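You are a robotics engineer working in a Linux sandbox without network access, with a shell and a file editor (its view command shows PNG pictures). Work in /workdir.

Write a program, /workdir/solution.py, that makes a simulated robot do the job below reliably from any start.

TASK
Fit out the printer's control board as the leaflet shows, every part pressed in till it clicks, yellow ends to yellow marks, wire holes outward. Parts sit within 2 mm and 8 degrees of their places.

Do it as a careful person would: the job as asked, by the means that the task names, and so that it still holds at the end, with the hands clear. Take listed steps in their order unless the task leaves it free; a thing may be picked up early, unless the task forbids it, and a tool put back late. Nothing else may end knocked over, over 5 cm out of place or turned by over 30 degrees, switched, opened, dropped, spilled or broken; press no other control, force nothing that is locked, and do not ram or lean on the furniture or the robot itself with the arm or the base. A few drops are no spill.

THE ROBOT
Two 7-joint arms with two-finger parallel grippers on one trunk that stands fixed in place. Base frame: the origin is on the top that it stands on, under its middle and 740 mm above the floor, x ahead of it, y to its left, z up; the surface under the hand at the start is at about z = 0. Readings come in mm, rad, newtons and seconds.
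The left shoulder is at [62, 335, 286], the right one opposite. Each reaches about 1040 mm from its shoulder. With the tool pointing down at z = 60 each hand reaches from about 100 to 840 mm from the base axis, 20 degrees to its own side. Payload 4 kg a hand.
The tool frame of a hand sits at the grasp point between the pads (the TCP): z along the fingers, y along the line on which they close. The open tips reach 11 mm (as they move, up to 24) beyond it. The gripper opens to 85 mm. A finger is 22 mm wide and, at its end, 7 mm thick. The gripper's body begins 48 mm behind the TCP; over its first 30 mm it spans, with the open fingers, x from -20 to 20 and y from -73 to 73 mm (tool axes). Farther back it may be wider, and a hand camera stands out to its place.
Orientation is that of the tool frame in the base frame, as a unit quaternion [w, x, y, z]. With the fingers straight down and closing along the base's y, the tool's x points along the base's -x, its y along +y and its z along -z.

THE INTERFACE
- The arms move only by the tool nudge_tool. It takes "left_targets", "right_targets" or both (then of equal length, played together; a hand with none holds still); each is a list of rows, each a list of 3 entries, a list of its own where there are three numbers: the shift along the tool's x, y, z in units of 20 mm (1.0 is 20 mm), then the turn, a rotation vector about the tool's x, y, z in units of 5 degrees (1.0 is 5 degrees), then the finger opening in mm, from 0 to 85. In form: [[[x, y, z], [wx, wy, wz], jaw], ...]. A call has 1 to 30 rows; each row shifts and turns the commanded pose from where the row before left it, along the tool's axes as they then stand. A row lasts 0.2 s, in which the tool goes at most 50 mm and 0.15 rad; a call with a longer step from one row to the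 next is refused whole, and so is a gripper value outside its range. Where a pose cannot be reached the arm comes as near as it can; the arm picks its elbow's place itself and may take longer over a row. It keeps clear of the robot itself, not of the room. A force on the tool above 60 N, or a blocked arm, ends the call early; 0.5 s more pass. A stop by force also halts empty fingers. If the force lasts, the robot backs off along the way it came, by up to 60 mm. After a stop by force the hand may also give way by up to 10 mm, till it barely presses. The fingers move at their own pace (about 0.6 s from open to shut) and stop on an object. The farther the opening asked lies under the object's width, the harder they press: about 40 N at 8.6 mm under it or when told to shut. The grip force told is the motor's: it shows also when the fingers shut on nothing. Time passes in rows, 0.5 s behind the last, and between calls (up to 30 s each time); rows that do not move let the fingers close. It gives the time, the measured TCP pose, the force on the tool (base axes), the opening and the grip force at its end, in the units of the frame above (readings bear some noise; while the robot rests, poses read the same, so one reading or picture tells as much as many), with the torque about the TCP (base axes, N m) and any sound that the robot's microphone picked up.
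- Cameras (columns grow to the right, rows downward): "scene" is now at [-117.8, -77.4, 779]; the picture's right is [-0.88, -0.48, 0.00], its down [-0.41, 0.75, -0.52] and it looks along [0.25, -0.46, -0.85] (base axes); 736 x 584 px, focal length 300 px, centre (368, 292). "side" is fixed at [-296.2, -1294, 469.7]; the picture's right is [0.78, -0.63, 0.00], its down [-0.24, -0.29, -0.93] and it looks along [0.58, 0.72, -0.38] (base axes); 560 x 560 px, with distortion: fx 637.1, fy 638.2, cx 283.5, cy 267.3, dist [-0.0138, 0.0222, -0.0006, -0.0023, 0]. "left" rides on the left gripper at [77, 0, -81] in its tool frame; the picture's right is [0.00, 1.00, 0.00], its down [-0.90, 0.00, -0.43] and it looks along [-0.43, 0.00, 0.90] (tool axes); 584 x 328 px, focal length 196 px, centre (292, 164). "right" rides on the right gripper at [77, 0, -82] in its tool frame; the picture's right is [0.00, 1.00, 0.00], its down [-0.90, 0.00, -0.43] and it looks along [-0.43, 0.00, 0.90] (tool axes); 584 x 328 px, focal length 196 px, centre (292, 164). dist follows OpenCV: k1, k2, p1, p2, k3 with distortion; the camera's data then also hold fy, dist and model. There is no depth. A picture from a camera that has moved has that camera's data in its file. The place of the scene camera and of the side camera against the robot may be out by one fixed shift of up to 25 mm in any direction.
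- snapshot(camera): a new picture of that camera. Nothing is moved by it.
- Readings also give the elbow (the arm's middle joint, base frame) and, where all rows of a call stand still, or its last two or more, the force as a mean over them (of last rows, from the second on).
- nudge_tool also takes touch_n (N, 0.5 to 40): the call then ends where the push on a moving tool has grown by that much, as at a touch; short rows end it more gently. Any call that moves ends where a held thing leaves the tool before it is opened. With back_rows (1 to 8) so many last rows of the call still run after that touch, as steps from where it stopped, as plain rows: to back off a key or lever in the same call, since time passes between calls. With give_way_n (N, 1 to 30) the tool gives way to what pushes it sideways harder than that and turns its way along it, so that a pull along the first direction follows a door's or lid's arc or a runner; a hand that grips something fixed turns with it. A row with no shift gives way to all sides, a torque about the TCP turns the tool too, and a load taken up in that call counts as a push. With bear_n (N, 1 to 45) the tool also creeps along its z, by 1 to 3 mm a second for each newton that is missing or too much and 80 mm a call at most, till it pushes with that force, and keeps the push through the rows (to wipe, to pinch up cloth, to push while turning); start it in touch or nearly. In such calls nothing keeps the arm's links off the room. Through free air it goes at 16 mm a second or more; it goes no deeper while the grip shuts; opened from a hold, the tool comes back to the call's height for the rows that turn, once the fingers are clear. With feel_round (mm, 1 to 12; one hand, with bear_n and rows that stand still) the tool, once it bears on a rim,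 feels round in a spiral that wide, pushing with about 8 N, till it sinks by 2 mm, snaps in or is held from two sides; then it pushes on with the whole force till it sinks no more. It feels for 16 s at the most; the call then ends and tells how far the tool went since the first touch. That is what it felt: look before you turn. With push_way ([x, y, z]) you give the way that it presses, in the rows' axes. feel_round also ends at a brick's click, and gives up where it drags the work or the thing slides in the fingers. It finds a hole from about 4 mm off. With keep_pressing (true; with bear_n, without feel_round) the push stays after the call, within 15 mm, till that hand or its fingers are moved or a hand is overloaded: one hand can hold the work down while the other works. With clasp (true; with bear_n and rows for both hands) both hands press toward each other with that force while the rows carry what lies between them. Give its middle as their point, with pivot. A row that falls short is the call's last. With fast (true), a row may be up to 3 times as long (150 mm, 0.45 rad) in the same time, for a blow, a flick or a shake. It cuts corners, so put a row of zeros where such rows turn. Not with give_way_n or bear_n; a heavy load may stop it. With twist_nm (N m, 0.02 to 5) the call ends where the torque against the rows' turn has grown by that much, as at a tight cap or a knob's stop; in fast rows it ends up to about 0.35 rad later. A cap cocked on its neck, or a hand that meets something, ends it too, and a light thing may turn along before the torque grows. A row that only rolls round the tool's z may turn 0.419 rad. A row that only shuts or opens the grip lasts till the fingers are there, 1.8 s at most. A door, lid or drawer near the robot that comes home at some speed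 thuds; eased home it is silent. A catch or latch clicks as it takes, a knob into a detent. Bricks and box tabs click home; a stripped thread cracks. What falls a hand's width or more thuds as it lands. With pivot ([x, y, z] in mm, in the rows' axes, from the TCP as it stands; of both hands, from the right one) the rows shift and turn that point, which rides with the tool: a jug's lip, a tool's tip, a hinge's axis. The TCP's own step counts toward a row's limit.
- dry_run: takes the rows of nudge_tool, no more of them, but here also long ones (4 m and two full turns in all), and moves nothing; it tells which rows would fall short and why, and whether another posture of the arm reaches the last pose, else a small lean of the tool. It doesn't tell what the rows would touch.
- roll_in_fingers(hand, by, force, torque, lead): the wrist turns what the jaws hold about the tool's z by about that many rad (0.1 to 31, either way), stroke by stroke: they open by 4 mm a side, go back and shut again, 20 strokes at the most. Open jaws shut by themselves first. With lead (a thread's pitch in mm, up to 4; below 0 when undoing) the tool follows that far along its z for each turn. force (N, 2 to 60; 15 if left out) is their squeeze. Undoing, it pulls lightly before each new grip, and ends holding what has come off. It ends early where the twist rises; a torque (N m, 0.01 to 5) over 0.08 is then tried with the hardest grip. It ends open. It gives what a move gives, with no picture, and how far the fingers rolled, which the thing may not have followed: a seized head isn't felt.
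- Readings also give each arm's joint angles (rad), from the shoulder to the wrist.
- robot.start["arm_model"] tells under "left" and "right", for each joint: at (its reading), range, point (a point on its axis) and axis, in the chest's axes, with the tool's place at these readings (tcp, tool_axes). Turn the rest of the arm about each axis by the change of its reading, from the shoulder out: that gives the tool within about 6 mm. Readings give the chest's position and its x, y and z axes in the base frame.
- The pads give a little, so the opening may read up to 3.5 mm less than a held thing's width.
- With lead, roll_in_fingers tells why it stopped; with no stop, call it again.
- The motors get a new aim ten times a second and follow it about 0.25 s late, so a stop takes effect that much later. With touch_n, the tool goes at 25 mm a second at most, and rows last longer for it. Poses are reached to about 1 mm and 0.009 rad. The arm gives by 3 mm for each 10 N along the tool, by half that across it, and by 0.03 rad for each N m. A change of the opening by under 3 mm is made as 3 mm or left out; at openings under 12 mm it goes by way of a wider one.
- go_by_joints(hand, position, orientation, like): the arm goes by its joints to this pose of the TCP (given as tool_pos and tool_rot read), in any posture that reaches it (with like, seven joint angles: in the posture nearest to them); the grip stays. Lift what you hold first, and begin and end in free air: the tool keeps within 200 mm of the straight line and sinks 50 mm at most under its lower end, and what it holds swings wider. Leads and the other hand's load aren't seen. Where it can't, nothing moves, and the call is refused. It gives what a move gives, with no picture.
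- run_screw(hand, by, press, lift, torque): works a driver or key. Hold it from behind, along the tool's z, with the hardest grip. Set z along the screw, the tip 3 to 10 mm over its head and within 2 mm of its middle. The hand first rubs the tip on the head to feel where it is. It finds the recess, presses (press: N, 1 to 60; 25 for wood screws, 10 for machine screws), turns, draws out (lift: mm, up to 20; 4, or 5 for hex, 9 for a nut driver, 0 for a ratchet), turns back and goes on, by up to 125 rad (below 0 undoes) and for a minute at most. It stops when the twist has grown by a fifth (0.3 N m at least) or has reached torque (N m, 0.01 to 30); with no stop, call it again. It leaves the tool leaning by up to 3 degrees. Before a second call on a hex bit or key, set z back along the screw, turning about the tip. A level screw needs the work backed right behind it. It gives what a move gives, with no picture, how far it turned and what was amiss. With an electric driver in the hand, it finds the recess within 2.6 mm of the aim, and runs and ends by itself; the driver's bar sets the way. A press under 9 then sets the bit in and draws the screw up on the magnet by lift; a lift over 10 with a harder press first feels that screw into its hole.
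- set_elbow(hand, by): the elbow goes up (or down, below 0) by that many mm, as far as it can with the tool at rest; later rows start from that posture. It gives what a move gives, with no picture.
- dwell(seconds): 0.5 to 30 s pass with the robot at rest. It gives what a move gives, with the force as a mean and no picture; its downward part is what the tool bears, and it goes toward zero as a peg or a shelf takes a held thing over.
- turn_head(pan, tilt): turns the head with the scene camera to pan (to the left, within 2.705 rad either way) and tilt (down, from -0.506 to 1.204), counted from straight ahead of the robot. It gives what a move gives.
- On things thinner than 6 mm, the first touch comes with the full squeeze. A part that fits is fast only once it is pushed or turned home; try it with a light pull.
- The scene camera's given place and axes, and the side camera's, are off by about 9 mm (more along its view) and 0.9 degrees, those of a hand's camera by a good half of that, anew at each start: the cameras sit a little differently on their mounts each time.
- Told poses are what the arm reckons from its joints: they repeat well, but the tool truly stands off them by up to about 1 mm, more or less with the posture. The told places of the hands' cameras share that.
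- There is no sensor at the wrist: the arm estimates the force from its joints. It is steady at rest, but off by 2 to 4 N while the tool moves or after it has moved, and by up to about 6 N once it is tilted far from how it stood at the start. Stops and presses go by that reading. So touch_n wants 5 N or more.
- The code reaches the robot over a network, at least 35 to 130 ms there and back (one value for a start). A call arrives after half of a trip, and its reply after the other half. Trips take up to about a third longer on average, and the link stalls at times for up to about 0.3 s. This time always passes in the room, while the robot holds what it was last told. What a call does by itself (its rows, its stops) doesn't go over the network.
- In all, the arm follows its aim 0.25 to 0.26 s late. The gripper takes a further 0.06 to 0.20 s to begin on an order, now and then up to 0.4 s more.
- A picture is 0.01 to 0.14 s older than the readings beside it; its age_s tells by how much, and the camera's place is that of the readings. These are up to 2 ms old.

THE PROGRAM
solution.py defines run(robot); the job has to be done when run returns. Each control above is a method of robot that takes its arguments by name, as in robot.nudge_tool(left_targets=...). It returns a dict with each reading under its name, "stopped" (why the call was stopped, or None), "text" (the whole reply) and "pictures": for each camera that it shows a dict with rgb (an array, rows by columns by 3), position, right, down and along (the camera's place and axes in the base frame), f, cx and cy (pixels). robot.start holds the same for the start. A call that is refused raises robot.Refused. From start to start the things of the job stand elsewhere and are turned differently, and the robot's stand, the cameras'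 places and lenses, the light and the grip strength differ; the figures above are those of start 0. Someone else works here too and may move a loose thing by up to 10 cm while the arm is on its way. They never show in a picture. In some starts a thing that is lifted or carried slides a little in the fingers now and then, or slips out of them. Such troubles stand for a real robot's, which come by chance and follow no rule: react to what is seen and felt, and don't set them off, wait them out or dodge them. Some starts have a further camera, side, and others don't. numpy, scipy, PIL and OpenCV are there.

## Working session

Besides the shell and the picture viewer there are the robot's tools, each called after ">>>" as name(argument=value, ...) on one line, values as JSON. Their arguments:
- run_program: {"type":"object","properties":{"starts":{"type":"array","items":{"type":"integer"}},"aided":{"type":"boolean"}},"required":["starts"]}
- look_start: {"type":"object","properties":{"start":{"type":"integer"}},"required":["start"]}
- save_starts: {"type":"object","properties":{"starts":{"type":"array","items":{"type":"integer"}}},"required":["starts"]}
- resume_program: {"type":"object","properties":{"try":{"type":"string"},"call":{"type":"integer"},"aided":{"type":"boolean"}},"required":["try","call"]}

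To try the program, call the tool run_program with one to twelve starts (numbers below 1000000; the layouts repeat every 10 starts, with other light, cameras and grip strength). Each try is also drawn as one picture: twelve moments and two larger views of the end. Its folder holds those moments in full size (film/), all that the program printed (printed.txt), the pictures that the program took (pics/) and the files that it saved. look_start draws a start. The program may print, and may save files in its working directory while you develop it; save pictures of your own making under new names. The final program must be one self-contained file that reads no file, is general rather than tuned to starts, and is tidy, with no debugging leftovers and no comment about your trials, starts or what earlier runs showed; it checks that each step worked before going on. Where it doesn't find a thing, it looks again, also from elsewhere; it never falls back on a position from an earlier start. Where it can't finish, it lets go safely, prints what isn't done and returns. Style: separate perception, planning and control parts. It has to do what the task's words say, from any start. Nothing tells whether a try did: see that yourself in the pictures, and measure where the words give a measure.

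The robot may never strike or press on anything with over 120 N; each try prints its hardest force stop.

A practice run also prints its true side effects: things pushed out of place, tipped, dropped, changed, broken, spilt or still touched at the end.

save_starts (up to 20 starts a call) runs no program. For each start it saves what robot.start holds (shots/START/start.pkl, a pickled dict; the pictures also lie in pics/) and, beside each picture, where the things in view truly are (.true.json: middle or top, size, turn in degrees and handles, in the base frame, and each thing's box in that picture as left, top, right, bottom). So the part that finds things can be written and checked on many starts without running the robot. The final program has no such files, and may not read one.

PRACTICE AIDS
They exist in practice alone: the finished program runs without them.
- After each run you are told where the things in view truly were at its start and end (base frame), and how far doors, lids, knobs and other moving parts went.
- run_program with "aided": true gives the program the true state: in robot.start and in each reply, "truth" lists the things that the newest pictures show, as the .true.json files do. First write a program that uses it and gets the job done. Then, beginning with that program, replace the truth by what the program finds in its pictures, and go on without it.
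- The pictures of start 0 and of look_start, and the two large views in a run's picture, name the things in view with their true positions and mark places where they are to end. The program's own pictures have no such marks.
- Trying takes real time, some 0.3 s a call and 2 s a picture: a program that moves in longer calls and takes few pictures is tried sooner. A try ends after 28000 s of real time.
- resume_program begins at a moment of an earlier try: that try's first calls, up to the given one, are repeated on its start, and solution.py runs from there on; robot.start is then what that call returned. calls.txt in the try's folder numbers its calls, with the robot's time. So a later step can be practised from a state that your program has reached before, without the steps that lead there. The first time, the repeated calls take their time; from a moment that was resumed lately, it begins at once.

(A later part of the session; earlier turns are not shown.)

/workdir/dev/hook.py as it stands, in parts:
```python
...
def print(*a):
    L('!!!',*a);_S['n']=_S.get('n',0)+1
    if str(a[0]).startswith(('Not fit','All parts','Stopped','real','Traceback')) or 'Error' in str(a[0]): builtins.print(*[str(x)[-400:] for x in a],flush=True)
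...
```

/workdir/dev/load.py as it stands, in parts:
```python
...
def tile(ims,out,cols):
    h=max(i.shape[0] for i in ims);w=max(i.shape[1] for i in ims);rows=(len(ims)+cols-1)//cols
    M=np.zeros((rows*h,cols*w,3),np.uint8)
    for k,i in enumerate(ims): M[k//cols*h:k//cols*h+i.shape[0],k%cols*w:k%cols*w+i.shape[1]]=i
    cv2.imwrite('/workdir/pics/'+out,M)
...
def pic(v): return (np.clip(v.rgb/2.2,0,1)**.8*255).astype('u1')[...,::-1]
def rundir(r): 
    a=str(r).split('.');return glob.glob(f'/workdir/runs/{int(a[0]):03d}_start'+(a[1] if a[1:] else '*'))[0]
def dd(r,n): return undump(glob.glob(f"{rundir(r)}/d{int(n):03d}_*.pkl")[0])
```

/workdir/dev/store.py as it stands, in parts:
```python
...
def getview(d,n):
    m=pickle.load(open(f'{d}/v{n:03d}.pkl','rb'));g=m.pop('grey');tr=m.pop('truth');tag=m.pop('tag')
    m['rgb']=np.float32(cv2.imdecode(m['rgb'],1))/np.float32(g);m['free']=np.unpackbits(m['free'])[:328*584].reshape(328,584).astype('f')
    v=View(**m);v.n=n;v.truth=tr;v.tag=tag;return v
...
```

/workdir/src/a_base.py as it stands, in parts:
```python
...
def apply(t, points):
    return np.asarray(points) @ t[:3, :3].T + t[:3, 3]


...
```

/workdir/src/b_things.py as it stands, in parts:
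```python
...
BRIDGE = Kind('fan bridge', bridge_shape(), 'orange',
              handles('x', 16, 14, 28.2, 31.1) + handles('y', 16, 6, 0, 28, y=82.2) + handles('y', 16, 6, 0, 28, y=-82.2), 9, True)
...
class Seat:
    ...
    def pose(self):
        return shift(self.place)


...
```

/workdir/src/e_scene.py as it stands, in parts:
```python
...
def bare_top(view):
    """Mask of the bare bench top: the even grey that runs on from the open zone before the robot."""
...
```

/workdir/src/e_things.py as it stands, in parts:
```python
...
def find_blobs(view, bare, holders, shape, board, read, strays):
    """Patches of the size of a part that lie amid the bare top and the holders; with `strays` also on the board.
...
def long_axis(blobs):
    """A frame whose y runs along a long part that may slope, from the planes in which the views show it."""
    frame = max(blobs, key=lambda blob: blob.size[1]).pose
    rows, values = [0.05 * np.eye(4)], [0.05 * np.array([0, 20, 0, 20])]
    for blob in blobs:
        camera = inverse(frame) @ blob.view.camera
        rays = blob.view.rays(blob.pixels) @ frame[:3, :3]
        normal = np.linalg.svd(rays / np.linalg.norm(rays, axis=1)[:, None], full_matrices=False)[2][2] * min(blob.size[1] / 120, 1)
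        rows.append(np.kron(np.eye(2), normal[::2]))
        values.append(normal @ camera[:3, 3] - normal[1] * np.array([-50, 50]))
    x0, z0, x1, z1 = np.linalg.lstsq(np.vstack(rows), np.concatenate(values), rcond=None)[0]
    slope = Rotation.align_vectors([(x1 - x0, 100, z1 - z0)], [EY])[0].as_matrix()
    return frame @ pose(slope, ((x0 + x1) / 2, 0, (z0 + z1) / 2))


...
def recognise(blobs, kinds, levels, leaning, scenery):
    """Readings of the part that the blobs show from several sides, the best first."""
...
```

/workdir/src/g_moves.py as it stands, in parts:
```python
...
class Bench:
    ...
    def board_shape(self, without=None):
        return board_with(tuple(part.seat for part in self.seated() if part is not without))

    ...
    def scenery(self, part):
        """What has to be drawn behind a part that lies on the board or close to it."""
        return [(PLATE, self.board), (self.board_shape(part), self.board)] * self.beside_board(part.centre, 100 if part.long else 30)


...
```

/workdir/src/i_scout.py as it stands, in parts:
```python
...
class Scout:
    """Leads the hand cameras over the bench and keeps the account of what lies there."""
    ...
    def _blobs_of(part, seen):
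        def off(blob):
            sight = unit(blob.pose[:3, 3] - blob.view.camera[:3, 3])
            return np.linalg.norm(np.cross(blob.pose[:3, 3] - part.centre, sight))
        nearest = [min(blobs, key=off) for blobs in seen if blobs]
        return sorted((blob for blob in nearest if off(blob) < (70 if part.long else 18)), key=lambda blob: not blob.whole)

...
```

```bash
cd /workdir && sed -i 's/rows, values = \[0.05 \* np.eye(4)\], \[0.05 \* np.array(\[0, 20, 0, 20\])\]/rows, values = [np.diag([0.1, 0.3, 0.1, 0.3])], [0.3 * np.array([0, 35 - frame[2, 3], 0, 35 - frame[2, 3]])]/' src/e_things.py && cat > dev/t_br.py <<'EOF'
from load import *
bench,motions,costs,part,seat,m=dd('28.49',172);ims=[]
for idx in ((228,229,230),(220,221,222)):
    V=[getview(rundir('28.49'),i) for i in idx];seen=[]
    for v in V:
        seen.append(find_blobs(v,bare_top(v),bench.holders,bench.board_shape(),bench.board,np.zeros(v.rgb.shape[:2],bool),True))
    blobs=Scout._blobs_of(part,seen)
    for b in blobs:
        im=np.ascontiguousarray(pic(b.view));im[b.pixels[:,1],b.pixels[:,0]]=(255,0,255);ims.append(im)
    print(idx,[(b.size.round(),b.whole) for b in blobs]);f=long_axis(blobs);print('  axis',f[:3,3],f[:3,1])
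    t=time.time();R=recognise(blobs,[BRIDGE],[0.],True,bench.scenery(part))
    print('  ',[(apply(r.pose,BRIDGE.middle).round(1),r.pose[2,:3].round(2),round(float(r.explained),2),round(r.cost)) for r in R[:2]],f'{time.time()-t:.1f}s')
tile(ims,'m.png',3)
EOF
dev/py dev/t_br.py
```

```text
(228, 229, 230) [(array([ 62., 155.]), True), (array([10., 61.]), True), (array([ 50., 181.]), False)]
  axis [ 354.24 -155.41   43.22] [-0.96 -0.21  0.18]
   [(array([ 333. , -169.8,   37.8]), array([-0.62,  0.17,  0.76]), 0.74, 164836), (array([ 333.8, -169.2,   33.1]), array([-0.37,  0.18,  0.91]), 0.55, 175178)] 41.2s
(220, 221, 222) [(array([ 9., 18.]), True), (array([ 49., 187.]), False), (array([ 56., 227.]), False)]
  axis [ 339.98 -166.47   37.53] [-0.97 -0.24  0.08]
   [(array([ 332.3, -169.6,   37.9]), array([-0.63,  0.17,  0.76]), 0.77, 76397), (array([ 329.6, -171.8,   26.5]), array([-0.68, -0.14, -0.71]), 0.13, 112089)] 36.2s
```

View /workdir/pics/m.png

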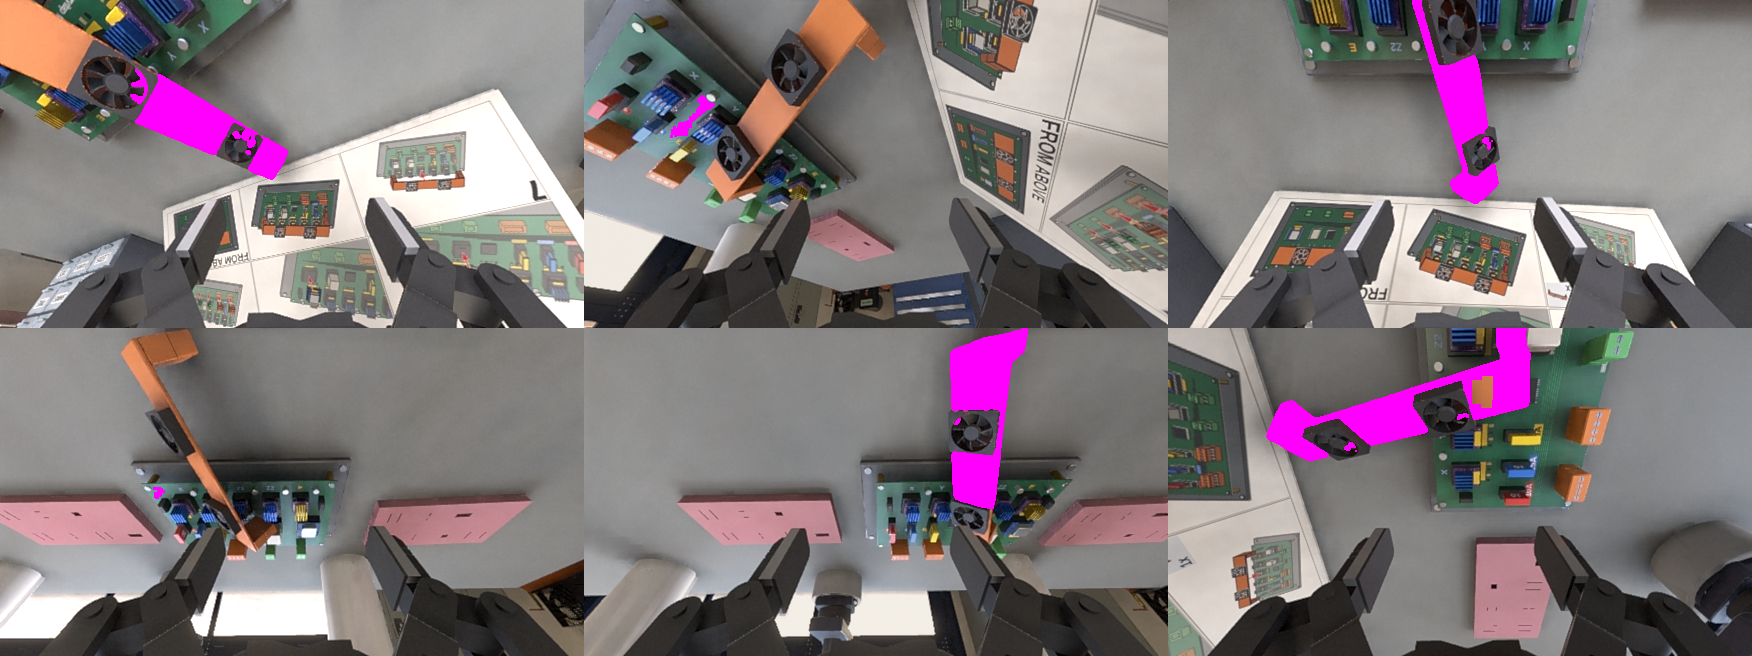

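```bash
cd /workdir && cp dev/extra_base.py dev/extra.py && wc -l src/* && cat src/i_scout*
```

```text
    94 src/a_base.py
   115 src/b_shapes.py
   200 src/b_things.py
   243 src/c_fit.py
    93 src/d_camera.py
   226 src/e_scene.py
   379 src/e_things.py
   434 src/f_plan.py
   130 src/g_grasp.py
   450 src/g_moves.py
   101 src/g_views.py
   288 src/h_control.py
   327 src/i_scout.py
   370 src/j_work.py
  3450 total


# ======================================================================================
# Control: looking over the bench
# ======================================================================================

STRIP = 200.0


class Scout:
    """Leads the hand cameras over the bench and keeps the account of what lies there."""

    def __init__(self, crew, bench, head_picture):
        self.crew, self.bench, self.top = crew, bench, TopMap()
        eye, along = np.array(head_picture['position']), np.array(head_picture['along'])
        self.middle = float(np.clip(eye[1] - along[1] * eye[2] / min(along[2], -0.3), -700, 700))
        self.main = 'right' if self.middle < 0 else 'left'
        self.lost_at, self.blind = [], set()

    def survey(self):
        """Finds the board, the holders, the furniture and the parts that show from above."""
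        hand, bench, strips = self.main, self.bench, {}
        self.crew.arms[hand].open_to(85)
        ways = np.sign(self.middle - self.crew.arms[hand].tool[1, 3]) * np.array([-2, -1, 0, 1, 2, 3, 4, 5, -3, -4, -5])
        for count, y in enumerate(self.middle + STRIP * ways):
            strips[y] = self._overhead(hand, 240, y, 330) if abs(y) < 1050 else None
            if count >= 4 and strips[y] or count == 4:
                bench.board = find_board([view for view in strips.values() if view])
                if bench.board is not None:
                    break
        else:
            raise Trouble('the board was not found')
        self.middle = bench.board[1, 3]
        for y in np.r_[min(strips) - STRIP * np.arange(1, 4), max(strips) + STRIP * np.arange(1, 4)]:
            if abs(y - self.middle) < WORK_SPAN + 40:
                strips[y] = self._overhead(hand, 240, y, 330)
        if not self.calibrate(hand):
            raise Trouble(f'the {hand} camera could not be brought over the board')
        views = [self.crew.arms[hand].camera.revised(view) for view in strips.values() if view]
        bench.holders, bench.furniture = find_holders(views), Solids()
        for view in views:
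            self.top.add_survey(view)
            self.note(view)
        self._outline_furniture()
        bench.parts = [part for part in bench.parts if self._in_work_area(part.centre)]

    def _outline_furniture(self):
        self.bench.furniture = self.top.furniture(replace(self.bench, parts=[part for part in self.bench.parts if part.long]).clutter())

    def calibrate(self, hand):
        """Finds out, from views of the board, how a hand's camera sits on its mount. Tells whether that is known."""
        bench, camera = self.bench, self.crew.arms[hand].camera
        if camera.calibrated or hand in self.blind:
            return camera.calibrated
        first = not self.crew.arms[other_hand(hand)].camera.calibrated
        views = list(itertools.islice(self._views(hand, bench.board[:3, 3], 175, WIDE_RAYS, by_turn=True), 6))
        if len(views) < 2:
            self.blind.add(hand)
            return False
        for _ in range(4):
            before = camera.mount
            camera.mount, board, camera.blur = calibrate(bench.board_shape(), views, bench.board, 20 if first else 1)
            bench.board = board if first else bench.board
            views = [camera.revised(view) for view in views]
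            if max(apart(before, camera.mount)) < 1:
                break
        camera.calibrated = True
        return True

    def _overhead(self, hand, x, y, height):
        arm = self.crew.arms[hand]
        for tool in itertools.islice(overhead_poses(self.crew.motion(hand, True), arm.camera.mount, arm.tool, x, y, height), 3):
            with contextlib.suppress(NoWay):
                self.crew.go(hand, tool)
                return self.crew.look(hand)
        return None

    def _views(self, hand, target, depth, rays, part=None, by_turn=False):
        """Views of a point from ever new sides; of a part whose pose is known, toward its telling side."""
        arm = self.crew.arms[hand]
        arm.open_to(85)
        vantages = Vantages(self.crew.motion(hand, True), arm.camera.mount,
                            self.bench.clutter(part) + self.bench.furniture, target, depth, rays)
        for _ in range(14):
            facing = part.pose[:3, 0 if part.kind in TERMINALS else 2] if part and part.kind else None
            tool = vantages.next(arm.tool, by_turn, facing)
            if tool is None:
                return
            try:
                self.crew.go(hand, tool)
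            except NoWay:
                vantages.taken.pop()
            else:
                yield self.crew.look(hand)

    def _any_views(self, target, depth, rays, part=None):
        """Views by the main hand, and where that has none by the other."""
        for hand in (self.main, other_hand(self.main)):
            if self.calibrate(hand):
                yield from self._views(hand, target, depth, rays, part)

    def _in_work_area(self, point):
        return (XS[1] < point[0] < 560 and abs(point[1] - self.middle) < WORK_SPAN + 40
                and self.bench.furniture.clearance(np.r_[point, 0])[()] > -15)

    def _trued_up(self, view, point):
        place = apply(inverse(self.bench.board), point) * (1, 1, 0)
        return trued_up(view, self.bench.board_shape(), self.bench.board, place)

    def note(self, view, strays=False):
        """Enters the parts that a view shows anew and strikes out those that are gone.

        Gives the view's blobs; with `strays` also those on the board, which are not entered.
        """
        bench, bare = self.bench, bare_top(view)
        self.top.add(view, bare)
        bench.spots = self.top.spots(self.middle)
        eye = view.camera[:3, 3]
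        read = self._cover(view, [part for part in bench.loose() if part.kind])
        blobs = find_blobs(view, bare, bench.holders, bench.board_shape(), bench.board, read, strays)
        blobs = [blob for blob in blobs if self._in_work_area(blob.pose[:3, 3]) and unit(eye - blob.pose[:3, 3])[2] > 0.5]
        plain = bare | is_pink(view.rgb)
        for part in bench.loose():
            corners = part.solids().corners()
            mask = cover(view, corners)
            own = [blob for blob in blobs if blob.share_in(mask) > 0.3]
            if not own and view.shows(corners.reshape(-1, 3)).all() and plain[mask].mean() > 0.95:
                self.lose(part)
                continue
            nearest = min(own, key=lambda blob: np.linalg.norm(blob.pose[:3, 3] - part.centre), default=None)
            if nearest and not part.kind and not part.checked and nearest.whole and nearest.distance < part.distance - 20:
                part.take(nearest)
        self._enter([blob for blob in blobs if blob.pose[2, 3] < BOARD_HEIGHT], view)
        return blobs

    @staticmethod
    def _cover(view, parts):
        return cover(view, [corners for part in parts for corners in part.solids().corners(1.5 * part.long)], 3)

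    def _enter(self, blobs, view):
        known = self._cover(view, self.bench.loose())
        self.bench.parts += [Part().take(blob) for blob in blobs if blob.share_in(known) < 0.3]

    def lose(self, part):
        if part in self.bench.parts:
            self.bench.parts.remove(part)
            self.lost_at.append(part.centre)

    def inspect(self, part):
        """Reads the kind and pose of a part, and of those close to it, from near by."""
        part.forget()
        bench, views, seen = self.bench, [], []
        stray = bench.beside_board(part.centre, 60 if part.long else 1)
        rays = WIDE_RAYS + ((-0.45, -0.35), (0.45, -0.35)) if part.long else NEAR_RAYS
        for view in self._any_views(part.centre, 165 if part.long else 105, rays, part):
            views.append(self._trued_up(view, part.centre) if stray else view)
            seen.append(self.note(views[-1], stray))
            if part not in bench.parts:
                return
            if len(seen) in (3, 5, 7) and (self._read(part, seen) or len(seen) == (7 if part.kind else 5)):
                break
        else:
            self._read(part, seen)
        part.checked = True
        self._outline_furniture()
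        if part.kind:
            seen = [self.note(view, stray) for view in views]
        elif part.centre[2] > BOARD_HEIGHT or len(self._blobs_of(part, seen)) < 2:
            bench.parts.remove(part)
        for other in bench.loose():
            if other in bench.parts and not other.kind and not other.checked and other.solids().clearance(np.r_[part.centre, 0], 99)[()] < 45:
                other.checked = self._read(other, seen)

    @staticmethod
    def _blobs_of(part, seen):
        def off(blob):
            sight = unit(blob.pose[:3, 3] - blob.view.camera[:3, 3])
            return np.linalg.norm(np.cross(blob.pose[:3, 3] - part.centre, sight))
        nearest = [min(blobs, key=off) for blobs in seen if blobs]
        return sorted((blob for blob in nearest if off(blob) < (70 if part.long else 18)), key=lambda blob: not blob.whole)

    def _read(self, part, seen):
        """Sets the part's kind and pose if the views allow; tells whether they leave no doubt."""
        bench, blobs = self.bench, self._blobs_of(part, seen)
        if len(blobs) < 2:
            return False
        likeness = {kind: np.mean([blob.likeness(kind) for blob in blobs]) for kind in KINDS}
        small = [kind for kind in KINDS if kind is not BRIDGE]
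        kinds = [kind for kind in small if likeness[kind] > max(0.4, max(map(likeness.get, small)) - 0.25)]
        if likeness[BRIDGE] > 0.4 and max(blob.size[1] for blob in blobs) > LONGEST_SMALL_PART:
            kinds = [BRIDGE]
        if not kinds:
            return False
        leaning = bool(bench.clutter(part).clearance(np.r_[crossing(blobs), 0])[()] < 15) and not part.long
        levels = [0.0] + [HOLDER.high[0, 2], BOARD_HEIGHT + PLATE.high[0, 2], BOARD_HEIGHT] * leaning
        readings = recognise(blobs, kinds, levels, leaning, bench.scenery(part))
        if readings[0].explained < (0.6 if part.long else GOOD_READING) and not leaning:
            others = recognise(blobs, kinds, levels, True, bench.scenery(part))
            readings = (max(readings, others, key=lambda found: found[0].explained) if part.long
                        else sorted(readings + others, key=lambda reading: reading.cost))
        best = readings[0]
        in_sight = np.mean([blob.view.shows(apply(best.pose, best.kind.hull)).mean() for blob in blobs])
        if best.explained < FAIR_READING or in_sight < 0.35:
            return False
        part.kind, part.pose, part.likeness = best.kind, best.pose, likeness
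        alike, sure = [best.pose], best.explained > GOOD_READING and len(blobs) > 2
        if best.kind in TERMINALS:
            alike.append(best.pose @ turn(EZ, 180))
            evidence = sum(hole_evidence(best.kind, best.pose, blob.view) for blob in blobs)
            part.pose, sure = alike[evidence < 0], sure and abs(evidence) > 0.8
        rivals = [r for r in readings if r.kind is not best.kind or not any(same_pose(best.kind, r.pose, at) for at in alike)]
        part.sure = sure and all(r.cost > 1.04 * best.cost for r in rivals)
        bench.parts = [other for other in bench.parts if other is part or other.seat or not part.fills_place_of(other)]
        return part.sure

    def find(self, kind):
        """A loose part of this kind whose pose is known; failing that, an unread one that looks like it."""
        searches = self._searches(kind)
        for _ in range(120):
            ready = [part for part in self.bench.loose() if part.checked and part.kind is kind]
            likely = [part for part in self.bench.loose() if not part.checked and (
                part.kind is kind if part.kind else part.likeness[kind] > max(0.45, max(part.likeness.values()) - 0.2))]
            unread = [part for part in self.bench.loose() if not part.kind and not part.long
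                      and part.likeness[kind] > max(0.75, max(part.likeness.values()) - 0.1)
                      and sum(move is None or move.rough for move in part.failures) < 3]
            least = min((len(part.failures) for part in likely), default=np.inf)
            if any(len(part.failures) <= least + 1 for part in ready):
                return min(reversed(ready), key=lambda part: len(part.failures))
            if likely:
                self.inspect(max(likely, key=lambda part: part.likeness[kind] - len(part.failures)))
            elif unread:
                return unread[0]
            elif not next(searches, False):
                break
        raise NotFound(f'no {kind.name} was found')

    def _searches(self, kind):
        """Ever wider looks for a part that is missing."""
        points = []
        while self.lost_at:
            points.append(np.r_[self.lost_at.pop()[:2], 10])
            for view in itertools.islice(self._any_views(points[-1], 220, WIDE_RAYS), 2):
                self.note(view)
                yield True
            if self.bench.beside_board(points[-1], 40):
                yield from self._search_board(kind)
        yield from self._search_gaps()
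        for part in self.bench.loose():
            part.distance = np.inf
        for y in self.middle + 150 * np.array([0, -1, -2, -3, 1, 2, 3]):
            view = self._overhead(self.main, 220, y, 250)
            if view:
                self.note(view)
                yield True

        def promise(part):
            near = any(part.solids().clearance(np.r_[point, 0], 999)[()] < 80 for point in points)
            return part.likeness[kind] + 0.5 * near - part.checked
        suspects = sorted(self.bench.loose(), key=promise, reverse=True)
        yield from self._search_among(suspects[:3])
        yield from self._search_board(kind)
        yield from self._search_edges()
        yield from self._search_among(suspects[3:])

    def _search_among(self, parts):
        """Reads these parts, since one of them may have been taken for something else, or hide a second one."""
        for part in parts:
            if part in self.bench.parts:
                self.inspect(part)
                yield True

    def _search_gaps(self):
        """Looks where the top has not been seen bare."""
        tried = [arm.chain.column[0] for arm in self.crew.arms.values()] + [HEAD_POST[0]]
        for _ in range(10):
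            cells = self.top.unexplained(self.middle, self.bench.clutter() + self.bench.furniture)
            cells = cells[ball_gaps(np.c_[cells, np.zeros(len(cells))][:, None], np.array(tried)) > 8]
            if not len(cells):
                return
            tried.append(np.r_[cells[np.abs(cells[:, 1] - self.middle).argmin()], 30])
            for view in itertools.islice(self._any_views(tried[-1][:3], 190, WIDE_RAYS), 1):
                self.note(view)
                yield True

    def _search_board(self, kind):
        """Looks for a part that lies on the board."""
        for y in (-50, 50):
            middle = apply(self.bench.board, (0, y, 0))
            for view in itertools.islice(self._any_views(middle, 150, WIDE_RAYS), 2):
                view = self._trued_up(view, middle)
                self._enter([blob for blob in self.note(view, True) if blob.likeness(kind) > 0.65], view)
                yield True

    def _search_edges(self):
        """Looks round the board from near by."""
        for x, y in ((-85, -70), (-85, 70), (0, 120), (85, 70), (85, -70), (0, -120)):
            target = apply(self.bench.board, (x, y, 8 - BOARD_HEIGHT))
            for view in itertools.islice(self._any_views(target, 140, WIDE_RAYS), 2):
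                self.note(view)
                yield True

    def check_seats(self, parts):
        """Looks whether these parts sit rightly in their seats; one that doesn't counts as loose again."""
        middle = np.mean([part.centre for part in parts], axis=0)
        spread = max(np.linalg.norm(part.centre - middle) + part.kind.body.radius for part in parts)
        views = list(itertools.islice(self._any_views(middle, 95 + 0.7 * spread, WIDE_RAYS, parts[0]), 2))
        for part in parts:
            part.checked = True
            if not self._sits(part, views):
                near = itertools.islice(self._any_views(part.centre, 165 if part.long else 100, NEAR_RAYS, part), 3)
                if not self._sits(part, list(near), True):
                    print(f'{part.seat.label}: the {part.kind.name} does not sit rightly')
                    part.forget()

    def _sits(self, part, views, if_unclear=False):
        views = [self._trued_up(view, part.centre) for view in views if view.shows(part.centre[None]).all()]
        if not views:
            return if_unclear
        planned, others = read_in_seat(part.kind, part.pose, views, self.bench.scenery(part))
        off = [r for r in others if not same_pose(part.kind, r.pose, part.pose, 1.8, 7)]
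        if part.kind in TERMINALS:
            off = [r for r in off if r.pose[:3, 0] @ part.pose[:3, 0] > 0]
            if sum(hole_evidence(part.kind, part.pose, view) for view in views) < (-0.8 if if_unclear else 0.5):
                return False
        if if_unclear:
            return planned.explained > 0.15 and all(r.cost > 0.8 * planned.cost for r in off)
        return planned.explained > FAIR_READING and all(r.cost > 0.92 * planned.cost for r in off)
```

```bash
cd /workdir && cat src/e_things* && cat dev/t_br.py
```

```text
# ======================================================================================
# Perception: the parts
# ======================================================================================

HUE_LIMITS = (12, 36, 70, 175, 246, 325)
RED, ORANGE, YELLOW, GREEN, BLUE, PURPLE, WHITE = range(7)
USUAL_HUES = {
    STEPPER: [(0, 15, 8, 0, 62, 12, 3), (0, 6, 3, 0, 13, 75, 3)],
    EXTRUDER: [(1, 36, 56, 0, 0, 6, 1), (0, 12, 10, 0, 2, 73, 3)],
    FUSE_20: [(0, 3, 92, 0, 0, 0, 5)], FUSE_15: [(0, 0, 0, 0, 90, 0, 10)], FUSE_10: [(88, 2, 0, 0, 0, 0, 10)],
    RELAY: [(0, 1, 1, 0, 1, 0, 97)], RADIO: [(0, 5, 15, 0, 42, 1, 37), (0, 10, 10, 0, 70, 1, 9)],
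    NARROW: [(0, 0, 0, 97, 0, 0, 3)], WIDE: [(2, 96, 0, 0, 0, 0, 2)], BRIDGE: [(2, 97, 0, 0, 0, 0, 1)],
}
HUE_MATERIALS = {RED: 'red orange', ORANGE: 'orange gold yellow pins', YELLOW: 'yellow gold pins', GREEN: 'green',
                 BLUE: 'blue navy purple metal', PURPLE: 'purple', WHITE: 'white metal gold any'}
LONGEST_SMALL_PART = 75.0
GOOD_READING, FAIR_READING = 0.5, 0.3


@dataclass
class Blob:
    """A coloured patch in a view: its pixels, the box round it on the bench and its share of each hue."""
    view: View
    pixels: np.ndarray
    pose: np.ndarray
    size: np.ndarray
    hues: np.ndarray
    whole: bool

    @property
    def distance(self):
        """From the camera; a blob that is cut off counts as a far one."""
        return np.linalg.norm((self.view.camera - self.pose)[:3, 3]) + 500 * (not self.whole)

    def share_in(self, mask):
        return mask[self.pixels[:, 1], self.pixels[:, 0]].mean()

    def likeness(self, kind):
        """From 0 to 1."""
        if (kind is BRIDGE) != (self.size[1] > LONGEST_SMALL_PART) and (self.whole or kind is not BRIDGE):
            return 0.0
        return max(np.sqrt(self.hues * usual / 100).sum() for usual in USUAL_HUES[kind])


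def hue_classes(view, bare):
    """For each pixel its hue; -1 for grey and for the holders' pink."""
    soft = smooth(view.rgb, 0.6)
    angle = cv2.cvtColor(soft, cv2.COLOR_RGB2HSV)[..., 0]
    hue = np.digitize(angle, HUE_LIMITS) % 6
    hue[(angle > 312) & (angle < 354) & (soft[..., 0] < 2.5 * soft[..., 1])] = -1
    top = fill_in(soft, bare + np.float32(1e-4), 10).mean(-1)
    white = soft.min(-1) > 1.3 * np.maximum(top, 0.75)
    return np.where(colourfulness(soft) > 0.27, hue, np.where(white, WHITE, -1))


def foreign_hues(view, hue, shape, board):
    """Mask of the pixels whose hue nothing has that belongs to the board there."""
    ids, table = draw(view, np.r_[0, 0, view.rgb.shape[1::-1]], [(PLATE, board), (shape, board)])
    materials, margin = table[ids, 2], int(2 * view.f / np.linalg.norm((view.camera - board)[:3, 3]) + 1.5)
    foreign = np.zeros(hue.shape, bool)
    for own, names in HUE_MATERIALS.items():
        foreign |= (hue == own) & ~grown(np.isin(materials, [MATERIAL[name] for name in names.split()]), margin)
    return opened(foreign, 3)


def paper(view, white):
    """Mask of the white areas that are too large for a part."""
    labels, _ = ndimage.label(opened(white, 3))
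    large = [label for label in np.flatnonzero(np.bincount(labels.ravel()) > 60)[1:]
             if np.ptp(view.on_plane(np.argwhere(labels == label)[:, ::-1], 9), axis=0).max() > 55]
    return ndimage.binary_propagation(np.isin(labels, large), mask=white)


def find_blobs(view, bare, holders, shape, board, read, strays):
    """Patches of the size of a part that lie amid the bare top and the holders; with `strays` also on the board.

    `read` masks the parts that are known already, so that one which touches them shows by itself.
    """
    hue = hue_classes(view, bare)
    hue[paper(view, (hue == WHITE) & (view.free > 0) & ~cover(view, [apply(board, shape.outline)], 3))] = -1
    on_holder = cover(view, [apply(at, HOLDER.outline) for at in holders], 3)
    on_board = cover(view, apply(board, np.vstack([shape.corners, PLATE.corners[1:]])), 3)
    hue[on_holder & (hue == RED) & (view.rgb[..., 0] < np.maximum(2.5 * view.rgb[..., 1], 0.7))] = -1
    hue[grown(on_board, 3) & (hue == GREEN) & (view.rgb[..., 1] - view.rgb[..., 2] < 0.4)] = -1
    usable = (view.free > 0) & ~read & (~on_board | (strays and foreign_hues(view, hue, shape, board)))
    coloured = opened((hue >= 0) & usable, 2)
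    fans = grown(opened(hue == ORANGE, 4), int(17 * view.f / view.camera[2, 3])) & (view.rgb.max(-1) < 0.5) & usable
    ground = bare | on_holder | on_board | cover(view, apply(board, PLATE.corners))
    cut = grown(np.pad(view.free[1:-1, 1:-1], 1) == 0, 1)
    count, labels, stats, _ = cv2.connectedComponentsWithStats(grown(coloured | fans, 1).astype(np.uint8))
    blobs, view = [], replace(view, free=view.free * ~read)
    for label in range(1, count):
        x, y, w, h, _ = stats[label]
        window = np.array([max(x - 12, 0), max(y - 12, 0), x + w + 12, y + h + 12])
        patch = crop(labels, window) == label
        pixels = np.argwhere(patch & crop(coloured, window))[:, ::-1] + window[:2]
        ring = grown(patch, 10) & ~grown(patch, 4) & (crop(view.free, window) > 0)
        if len(pixels) < 12:
            continue
        z = 9 + (BOARD_HEIGHT + 3) * (on_board[pixels[:, 1], pixels[:, 0]].mean() > 0.6)
        (x, y), size, angle = cv2.minAreaRect(view.on_plane(pixels, z)[:, :2].astype(np.float32))
        hues = np.bincount(hue[pixels[:, 1], pixels[:, 0]], minlength=7) / len(pixels)
        longest, open_share = 260 if hues[ORANGE] > 0.7 else LONGEST_SMALL_PART, 0.55 if hues[WHITE] > 0.7 else 0.1
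        if min(size) > 3.5 and 9 < max(size) < longest and crop(ground, window)[ring].sum() > open_share * ring.sum():
            blobs.append(Blob(view, pixels, shift(x, y, z) @ turn(EZ, angle + 90 * (size[0] > size[1])), np.sort(size), hues,
                              not cut[pixels[:, 1], pixels[:, 0]].any()))
    return blobs


def crossing(blobs):
    """Where the lines of sight to the blobs meet, kept near the bench top."""
    matrix, vector = np.diag([1e-4, 1e-4, 0.03]), np.diag([1e-4, 1e-4, 0.03]) @ blobs[0].pose[:3, 3]
    for blob in blobs:
        eye = blob.view.camera[:3, 3]
        way = unit(blob.pose[:3, 3] - eye)
        across = (np.eye(3) - np.outer(way, way)) * (1 if blob.whole else 0.05)
        matrix, vector = matrix + across, vector + across @ eye
    return np.linalg.solve(matrix, vector)


class Patch:
    """A window of a view round a part, with how much better each material suits a pixel than what lies behind.

    The scenery is a list of (shape, pose); where it stands in front of the part, pixels are left out.
    The core is a list of convex outlines that the part is expected to fill.
    """

    def __init__(self, view, outline, scenery=(), core=()):
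        view = with_ground(view, outline, core)
        self.view, self.window, self.scenery = view, view.window(outline, 5), scenery
        image, free = crop(view.rgb, self.window), crop(view.free, self.window)
        if scenery:
            behind = Comparison(view, self.window, scenery, true_colours=True)
            depth = apply(inverse(view.camera), outline.mean(0))[2]
            free[grown(behind.nearness(len(scenery) - 1) > 1 / (depth - 13), 1)] = 0
            ground = behind.drawn
        else:
            ground = fill_in(image, crop(view.ground, self.window) * free + np.float32(1e-6), 3)

        def misfit(expected):
            return np.log1p(((image - expected) ** 2).sum(-1) / 0.3 ** 2) * free
        self.empty = misfit(ground)
        gains = np.array([self.empty - misfit(nearest_shade(image, m, view.dim)) - 0.1 for m in MATERIAL.values()], np.float32)
        gains[MATERIAL['any']] = gains[1:].max(0) / 2
        self.gains = np.pad(gains, ((0, 0), (1, 1), (1, 1)))

    def scores(self, shape, at, offsets):
        """How well the shape suits the window at a pose, moved by each of the offsets."""
        ids, table = draw(self.view, self.window, [(shape, at)])
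        rows, columns = np.nonzero(ids)
        du, dv = np.rint(self.view.project(at[:3, 3] + offsets) - self.view.project(at[:3, 3])).astype(int).T[..., None]
        h, w = self.gains.shape[1:]
        return self.gains[table[ids[rows, columns], 2].astype(int), (rows + dv + 1).clip(0, h - 1), (columns + du + 1).clip(0, w - 1)].sum(1)


@dataclass
class Reading:
    """A part's kind and pose as read from views, the share of the picture's misfit that it explains, and its cost."""
    kind: Kind
    pose: np.ndarray
    explained: float
    cost: float


def with_ground(view, outline, core):
    """A copy of the view with a mask of the pixels that may show what lies behind a part."""
    soft, window, filled = smooth(view.rgb, 0.6), view.window(outline, 16), cover(view, core, 2)
    pink = (soft[..., 0] > soft[..., 2]) & (soft[..., 2] > soft[..., 1]) & (soft[..., 0] < 2.5 * soft[..., 1])
    usual = np.median(np.r_[crop(soft, window)[crop((view.free > 0) & ~filled, window)].mean(-1), 1])
    odd = ((colourfulness(soft) > 0.27) & ~pink) | (soft.min(-1) > 1.35 * max(usual, 0.75))
    margin = int(3 * view.f / np.linalg.norm(view.camera[:3, 3] - outline.mean(0)) + view.blur)
    return replace(view, ground=np.float32(~grown(opened(odd, 2), margin) & ~filled), free=view.free.copy())


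def box_round(shape, at, margin):
    return apply(at, shape.outline + margin * (2 * CORNER_BITS - 1))


def same_pose(kind, a, b, mm=5, degrees=25):
    gaps = [apart(a @ shift(kind.middle), b @ turn(EZ, half) @ shift(kind.middle)) for half in (0, 180)[:1 + kind.reversible]]
    return any(gap[0] < mm and gap[1] < degrees for gap in gaps)


def about_middle(kind, at, mm, degrees):
    return held_near(at, mm, degrees, kind.middle)


def read_part(kind, at, patches, softens, prior, shape=None):
    views, windows, scenery = [p.view for p in patches], [p.window for p in patches], patches[0].scenery
    at, _, seen = fit_pose(shape or kind.shape, at, views, softens, prior, scenery, windows, true_colours=True)
    cost = sum(c.cost() + (p.empty * (1 - c.trust)).sum() * 0.3 for c, p in zip(seen, patches))
    own = [grown(c.nearness(len(scenery)) > 0, 1) * c.trust for c in seen]
    left = sum((np.log1p(c.error / 0.3 ** 2) * weight).sum() for c, weight in zip(seen, own))
    before = sum((p.empty * weight).sum() for p, weight in zip(patches, own))
    return Reading(kind, at, 1 - (left + 5) / (before + 5), cost)


def resting(kind, at, levels, degrees=9):
    """The pose laid flat on one of the levels, if it nearly rests there."""
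    rest = max(kind.rests, key=lambda r: r[2, :3] @ at[2, :3])
    if rest[2, :3] @ at[2, :3] < np.cos(np.radians(degrees)):
        return None
    flat = pose(Rotation.align_vectors([EZ], [at[:3, :3] @ rest[2, :3]])[0].as_matrix() @ at[:3, :3])
    middle, flat = apply(at, kind.middle), kind.set_down(flat)
    height = middle[2] - apply(flat, kind.middle)[2]
    level = min(levels, key=lambda z: abs(z - height))
    return shift(middle[0], middle[1], level) @ flat if abs(level - height) < 3.5 else None


def small_guesses(blobs, kinds, leaning):
    """A box round the part that the blobs show, (kind, pose) that it may have there, and by how much those may be out."""
    centre, widest = crossing(blobs), max(blobs, key=lambda blob: (blob.whole, -blob.size[1]))
    half = np.array([1, 1, 0.8]) * max(19, widest.size[1] / 2 + 4)
    guesses = []
    for kind in kinds:
        poses = [turn(EZ, yaw) @ rest for rest in kind.rests
                 for yaw in range(0, 180 if kind.reversible and abs(rest[2, 2]) > 0.9 else 360, 15)]
        if leaning:
            poses += [kind.set_down(pose(rot)) for rot in Rotation.random(700, random_state=1).as_matrix()]
        guesses += [(kind, shift(*centre[:2], leaning * max(0, centre[2] - apply(at, kind.middle)[2])) @ at) for at in poses]
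    outline = apply(shift(centre) @ pose(widest.pose[:3, :3]), half * (2 * CORNER_BITS - 1))
    return outline, guesses, 4.5 + max(0, widest.size[1] - 30) / 2


def long_axis(blobs):
    """A frame whose y runs along a long part that may slope, from the planes in which the views show it."""
    frame = max(blobs, key=lambda blob: blob.size[1]).pose
    rows, values = [np.diag([0.1, 0.3, 0.1, 0.3])], [0.3 * np.array([0, 35 - frame[2, 3], 0, 35 - frame[2, 3]])]
    for blob in blobs:
        camera = inverse(frame) @ blob.view.camera
        rays = blob.view.rays(blob.pixels) @ frame[:3, :3]
        normal = np.linalg.svd(rays / np.linalg.norm(rays, axis=1)[:, None], full_matrices=False)[2][2] * min(blob.size[1] / 120, 1)
        rows.append(np.kron(np.eye(2), normal[::2]))
        values.append(normal @ camera[:3, 3] - normal[1] * np.array([-50, 50]))
    x0, z0, x1, z1 = np.linalg.lstsq(np.vstack(rows), np.concatenate(values), rcond=None)[0]
    slope = Rotation.align_vectors([(x1 - x0, 100, z1 - z0)], [EY])[0].as_matrix()
    return frame @ pose(slope, ((x0 + x1) / 2, 0, (z0 + z1) / 2))


def bridge_guesses(blobs, leaning):
    """The same for the bridge, of which the views may show only one end."""
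    frame = long_axis(blobs) if leaning else max(blobs, key=lambda blob: blob.size[1]).pose @ shift(0, 0, 7)
    points, half = [], BRIDGE.shape.outline[-1, 1]
    for blob in blobs:
        points.append(replace(blob.view, camera=inverse(frame) @ blob.view.camera).on_plane(blob.pixels, 0))
    first, last = np.sort(np.percentile(np.vstack(points)[:, 1], (0.5, 99.5)) + (half, -half))
    frame, slack = frame @ shift(np.median(np.vstack(points)[:, 0]), (first + last) / 2, 0), (last - first) / 2
    if leaning:
        poses = [shift(0, 0, z) @ turn(EY, roll) @ shift(0, 0, -25) for roll in range(0, 360, 20) for z in (-8, 0, 8)]
    else:
        rests = [turn(EZ, -np.degrees(np.arctan2(-rest[0, 1], rest[1, 1]))) @ rest for rest in BRIDGE.rests if abs(rest[2, 1]) < 0.2]
        poses = [shift(0, 0, -frame[2, 3]) @ turn(EZ, yaw + half_turn) @ rest for yaw in (-10, -5, 0, 5, 10)
                 for rest in rests for half_turn in (0, 180)[:1 + (rest[2, 0] > 0.9)] if rest[2, 0] > -0.9]
    guesses = [(BRIDGE, frame @ shift(0, along, 0) @ at) for along in np.linspace(-slack, slack, int(slack / 8) + 2) for at in poses]
    return apply(frame, (48, half + slack + 12, 22 + 12 * leaning) * (2 * CORNER_BITS - 1)), guesses, 18


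def look_alikes(kind, at, levels, leaning):
    """The other poses in which the part's body would fill about the same box."""
    centre, size = kind.body.outline.mean(0), np.ptp(kind.body.outline, axis=0)
    poses = [at]
    for rot in Rotation.create_group('O').as_matrix():
        other = at @ shift(centre) @ pose(rot) @ shift(-centre)
        other = other if leaning else resting(kind, other, levels, 16)
        if other is not None and np.abs(np.abs(rot) @ size - size).max() < 5 and not any(same_pose(kind, other, p, 9) for p in poses):
            poses.append(other)
    return poses[1:]


def recognise(blobs, kinds, levels, leaning, scenery):
    """Readings of the part that the blobs show from several sides, the best first."""
    outline, guesses, reach = bridge_guesses(blobs, leaning) if kinds == [BRIDGE] else small_guesses(blobs, kinds, leaning)
    patches = [Patch(blob.view, outline, scenery) for blob in blobs]
    steps = np.linspace(-reach, reach, 7 if reach < 7 else 11)
    offsets = np.array([(x, y, 0) for x in steps for y in steps])
    rough = []
    for kind, at in guesses:
        scores = sum(patch.scores(kind.shape, at, offsets) for patch in patches[:3])
        rough.append((scores.max(), kind, shift(offsets[scores.argmax()]) @ at))
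    readings, tried = [], []
    for _, kind, at in sorted(rough, key=lambda guess: -guess[0]):
        if not any(kind is other and same_pose(kind, at, start, 8, 24) for other, start in tried):
            tried.append((kind, at))
            readings.append(read_part(kind, at, patches, [1.8, 0.9], about_middle(kind, at, (6, 6, 4), 12)))
            if len(tried) == (4 if kind is BRIDGE else 7 + 5 * leaning):
                break
    best = min(readings, key=lambda reading: reading.cost)
    for at in look_alikes(best.kind, best.pose, levels, leaning):
        readings.append(read_part(best.kind, at, patches, [1.5, 0.9], about_middle(best.kind, at, 3, 6)))
    final = []
    for reading in sorted(readings, key=lambda r: r.cost):
        if len(final) < 3 and not any(r.kind is reading.kind and same_pose(r.kind, r.pose, reading.pose) for r in final):
            final.append(polish(reading, patches, levels, leaning))
    return sorted(final, key=lambda reading: reading.cost)


def polish(reading, patches, levels, leaning):
    """The reading fitted finely: flat on a level if that suits the pictures about as well."""
    kind = reading.kind
    free = read_part(kind, reading.pose, patches, [0.5, 0], about_middle(kind, reading.pose, 4, 8))
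    flat = resting(kind, free.pose, levels)
    if flat is not None:
        flat = read_part(kind, flat, patches, [0.5, 0], about_middle(kind, flat, (4, 4, 0.3), (0.2, 0.2, 8)))
        if not leaning or flat.cost < 1.12 * free.cost:
            return flat
    return replace(free, cost=free.cost * (1.03 if leaning else 1.2))


def hole_evidence(kind, at, view):
    """Up to 1 where a view shows a terminal block's wire holes, or its plain back, as the pose has them; down to -1 if not."""
    sight = unit(apply(inverse(at), view.camera[:3, 3]) - kind.middle)
    if abs(sight[0]) < 0.25:
        return 0.0
    at = fit_pose(kind.shape, at, [view], [1.2, 0.5], about_middle(kind, at, 1.5, 1.5))[0]
    points = np.array([[(np.sign(sight[0]) * 6.8, box.y + dy, z) for box in kind.shape.boxes if box.material == 'hole'
                        for dy in (-0.7, 0, 0.7) for z in zs] for zs in ((4.3, 5.3, 6.3), (10.3, 11, 11.7))])
    points = apply(at, points)
    if not view.shows(points.reshape(-1, 3)).all():
        return 0.0
    holes, plain = cv2.remap(view.rgb.max(-1), view.project(points).astype(np.float32), None, cv2.INTER_LINEAR).mean(1)
    weight = np.clip((abs(sight[0]) - 0.2) / 0.4, 0, 1) * np.clip(plain / 0.3 - 0.5, 0, 1)
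    return float(np.sign(sight[0]) * np.clip((holes / plain - 0.8) / 0.14, -1, 1) * weight)


def confirm(kind, at, view, scenery):
    """The reading of a part from one near view, close to where it was found before and at the same height."""
    patch = Patch(view, box_round(kind.shape, at, 3), scenery)
    reading = read_part(kind, at, [patch], [1.5, 0.6, 0], about_middle(kind, at, (1, 1, 0.7), (0.2, 0.2, 1.5)))
    return replace(reading, pose=shift(0, 0, at[2, 3] - reading.pose[2, 3]) @ reading.pose)


def without(view, outlines, margin):
    """The view with what these convex things cover left out."""
    return replace(view, free=view.free * ~cover(view, outlines, margin))


def locate_board(shape, board, view, place):
    """The board's pose as one near view shows it, fitted round one place on it."""
    window = view.window(apply(board, place + (70, 70, 10) * (2 * CORNER_BITS - 1)), 0)
    prior = held_near(board, (1.5, 1.5, 0.8), (0.15, 0.15, 0.4), place)
    return fit_pose(shape, board, [view], [1.8, 0.6, 0], prior, windows=[window], true_colours=True)[0]


def trued_up(view, shape, board, place):
    """The view with its camera moved so that the board shows just where it is known to be."""
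    return replace(view, camera=board @ inverse(locate_board(shape, board, view, place)) @ view.camera)


def read_in_hand(kind, handle, held, view):
    """The reading of a held part over plain ground, in the tool frame. It may have slid and turned between the pads."""
    at, axes = view.tool @ held, view.tool[:3, :3]
    pivot = apply(at, handle.middle)
    patch = Patch(replace(view, dim=0.4), box_round(kind.shape, at, 7), core=[apply(at, kind.hull)])

    def read(start, mm, degrees):
        prior = held_near(start, (mm, 0.4, mm), (0.7, degrees, 0.7), handle.middle, axes)
        return read_part(kind, start, [patch], [1.3, 0.6, 0], prior)
    slides = np.arange(-10, 10.1, 0.5)[:, None] * (axes @ (0.45, 0, 0.9))
    starts = [at]
    for degrees in (-12, 0, 12):
        turned = shift(pivot) @ turn(axes[:, 1], degrees) @ shift(-pivot) @ at
        starts.append(shift(slides[patch.scores(kind.shape, turned, slides).argmax()]) @ turned)
    kept = read(at, 0.7, 1.5)
    slid = min((read(start, 2, 4) for start in starts), key=lambda reading: reading.cost * (1 + apart(at, reading.pose)[1] / 100))
    has_slid = slid.cost < 0.66 * kept.cost and slid.explained > 0.6 and not same_pose(kind, slid.pose, at, 1.2, 90)
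    reading = slid if has_slid else kept
    return replace(reading, pose=inverse(view.tool) @ reading.pose)


def read_in_seat(kind, goal, views, scenery):
    """Readings of a part that should sit in its seat: as it should, and as it may stand instead."""
    patches = [Patch(view, box_round(kind.body, goal, 5), scenery) for view in views]

    def read(at, mm, degrees):
        return read_part(kind, at, patches, [1.5, 0.6, 0], about_middle(kind, at, mm, degrees), kind.body)
    others = [read(goal @ shift(0, 0, up), 2, 10) for up in (0, 4)]
    return read(goal, 0.3, 1), others + [read(goal @ turn(EZ, 180), 0.3, 1)] * (not kind.reversible)
from load import *
bench,motions,costs,part,seat,m=dd('28.49',172);ims=[]
for idx in ((228,229,230),(220,221,222)):
    V=[getview(rundir('28.49'),i) for i in idx];seen=[]
    for v in V:
        seen.append(find_blobs(v,bare_top(v),bench.holders,bench.board_shape(),bench.board,np.zeros(v.rgb.shape[:2],bool),True))
    blobs=Scout._blobs_of(part,seen)
    for b in blobs:
        im=np.ascontiguousarray(pic(b.view));im[b.pixels[:,1],b.pixels[:,0]]=(255,0,255);ims.append(im)
    print(idx,[(b.size.round(),b.whole) for b in blobs]);f=long_axis(blobs);print('  axis',f[:3,3],f[:3,1])
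    t=time.time();R=recognise(blobs,[BRIDGE],[0.],True,bench.scenery(part))
    print('  ',[(apply(r.pose,BRIDGE.middle).round(1),r.pose[2,:3].round(2),round(float(r.explained),2),round(r.cost)) for r in R[:2]],f'{time.time()-t:.1f}s')
tile(ims,'m.png',3)
```

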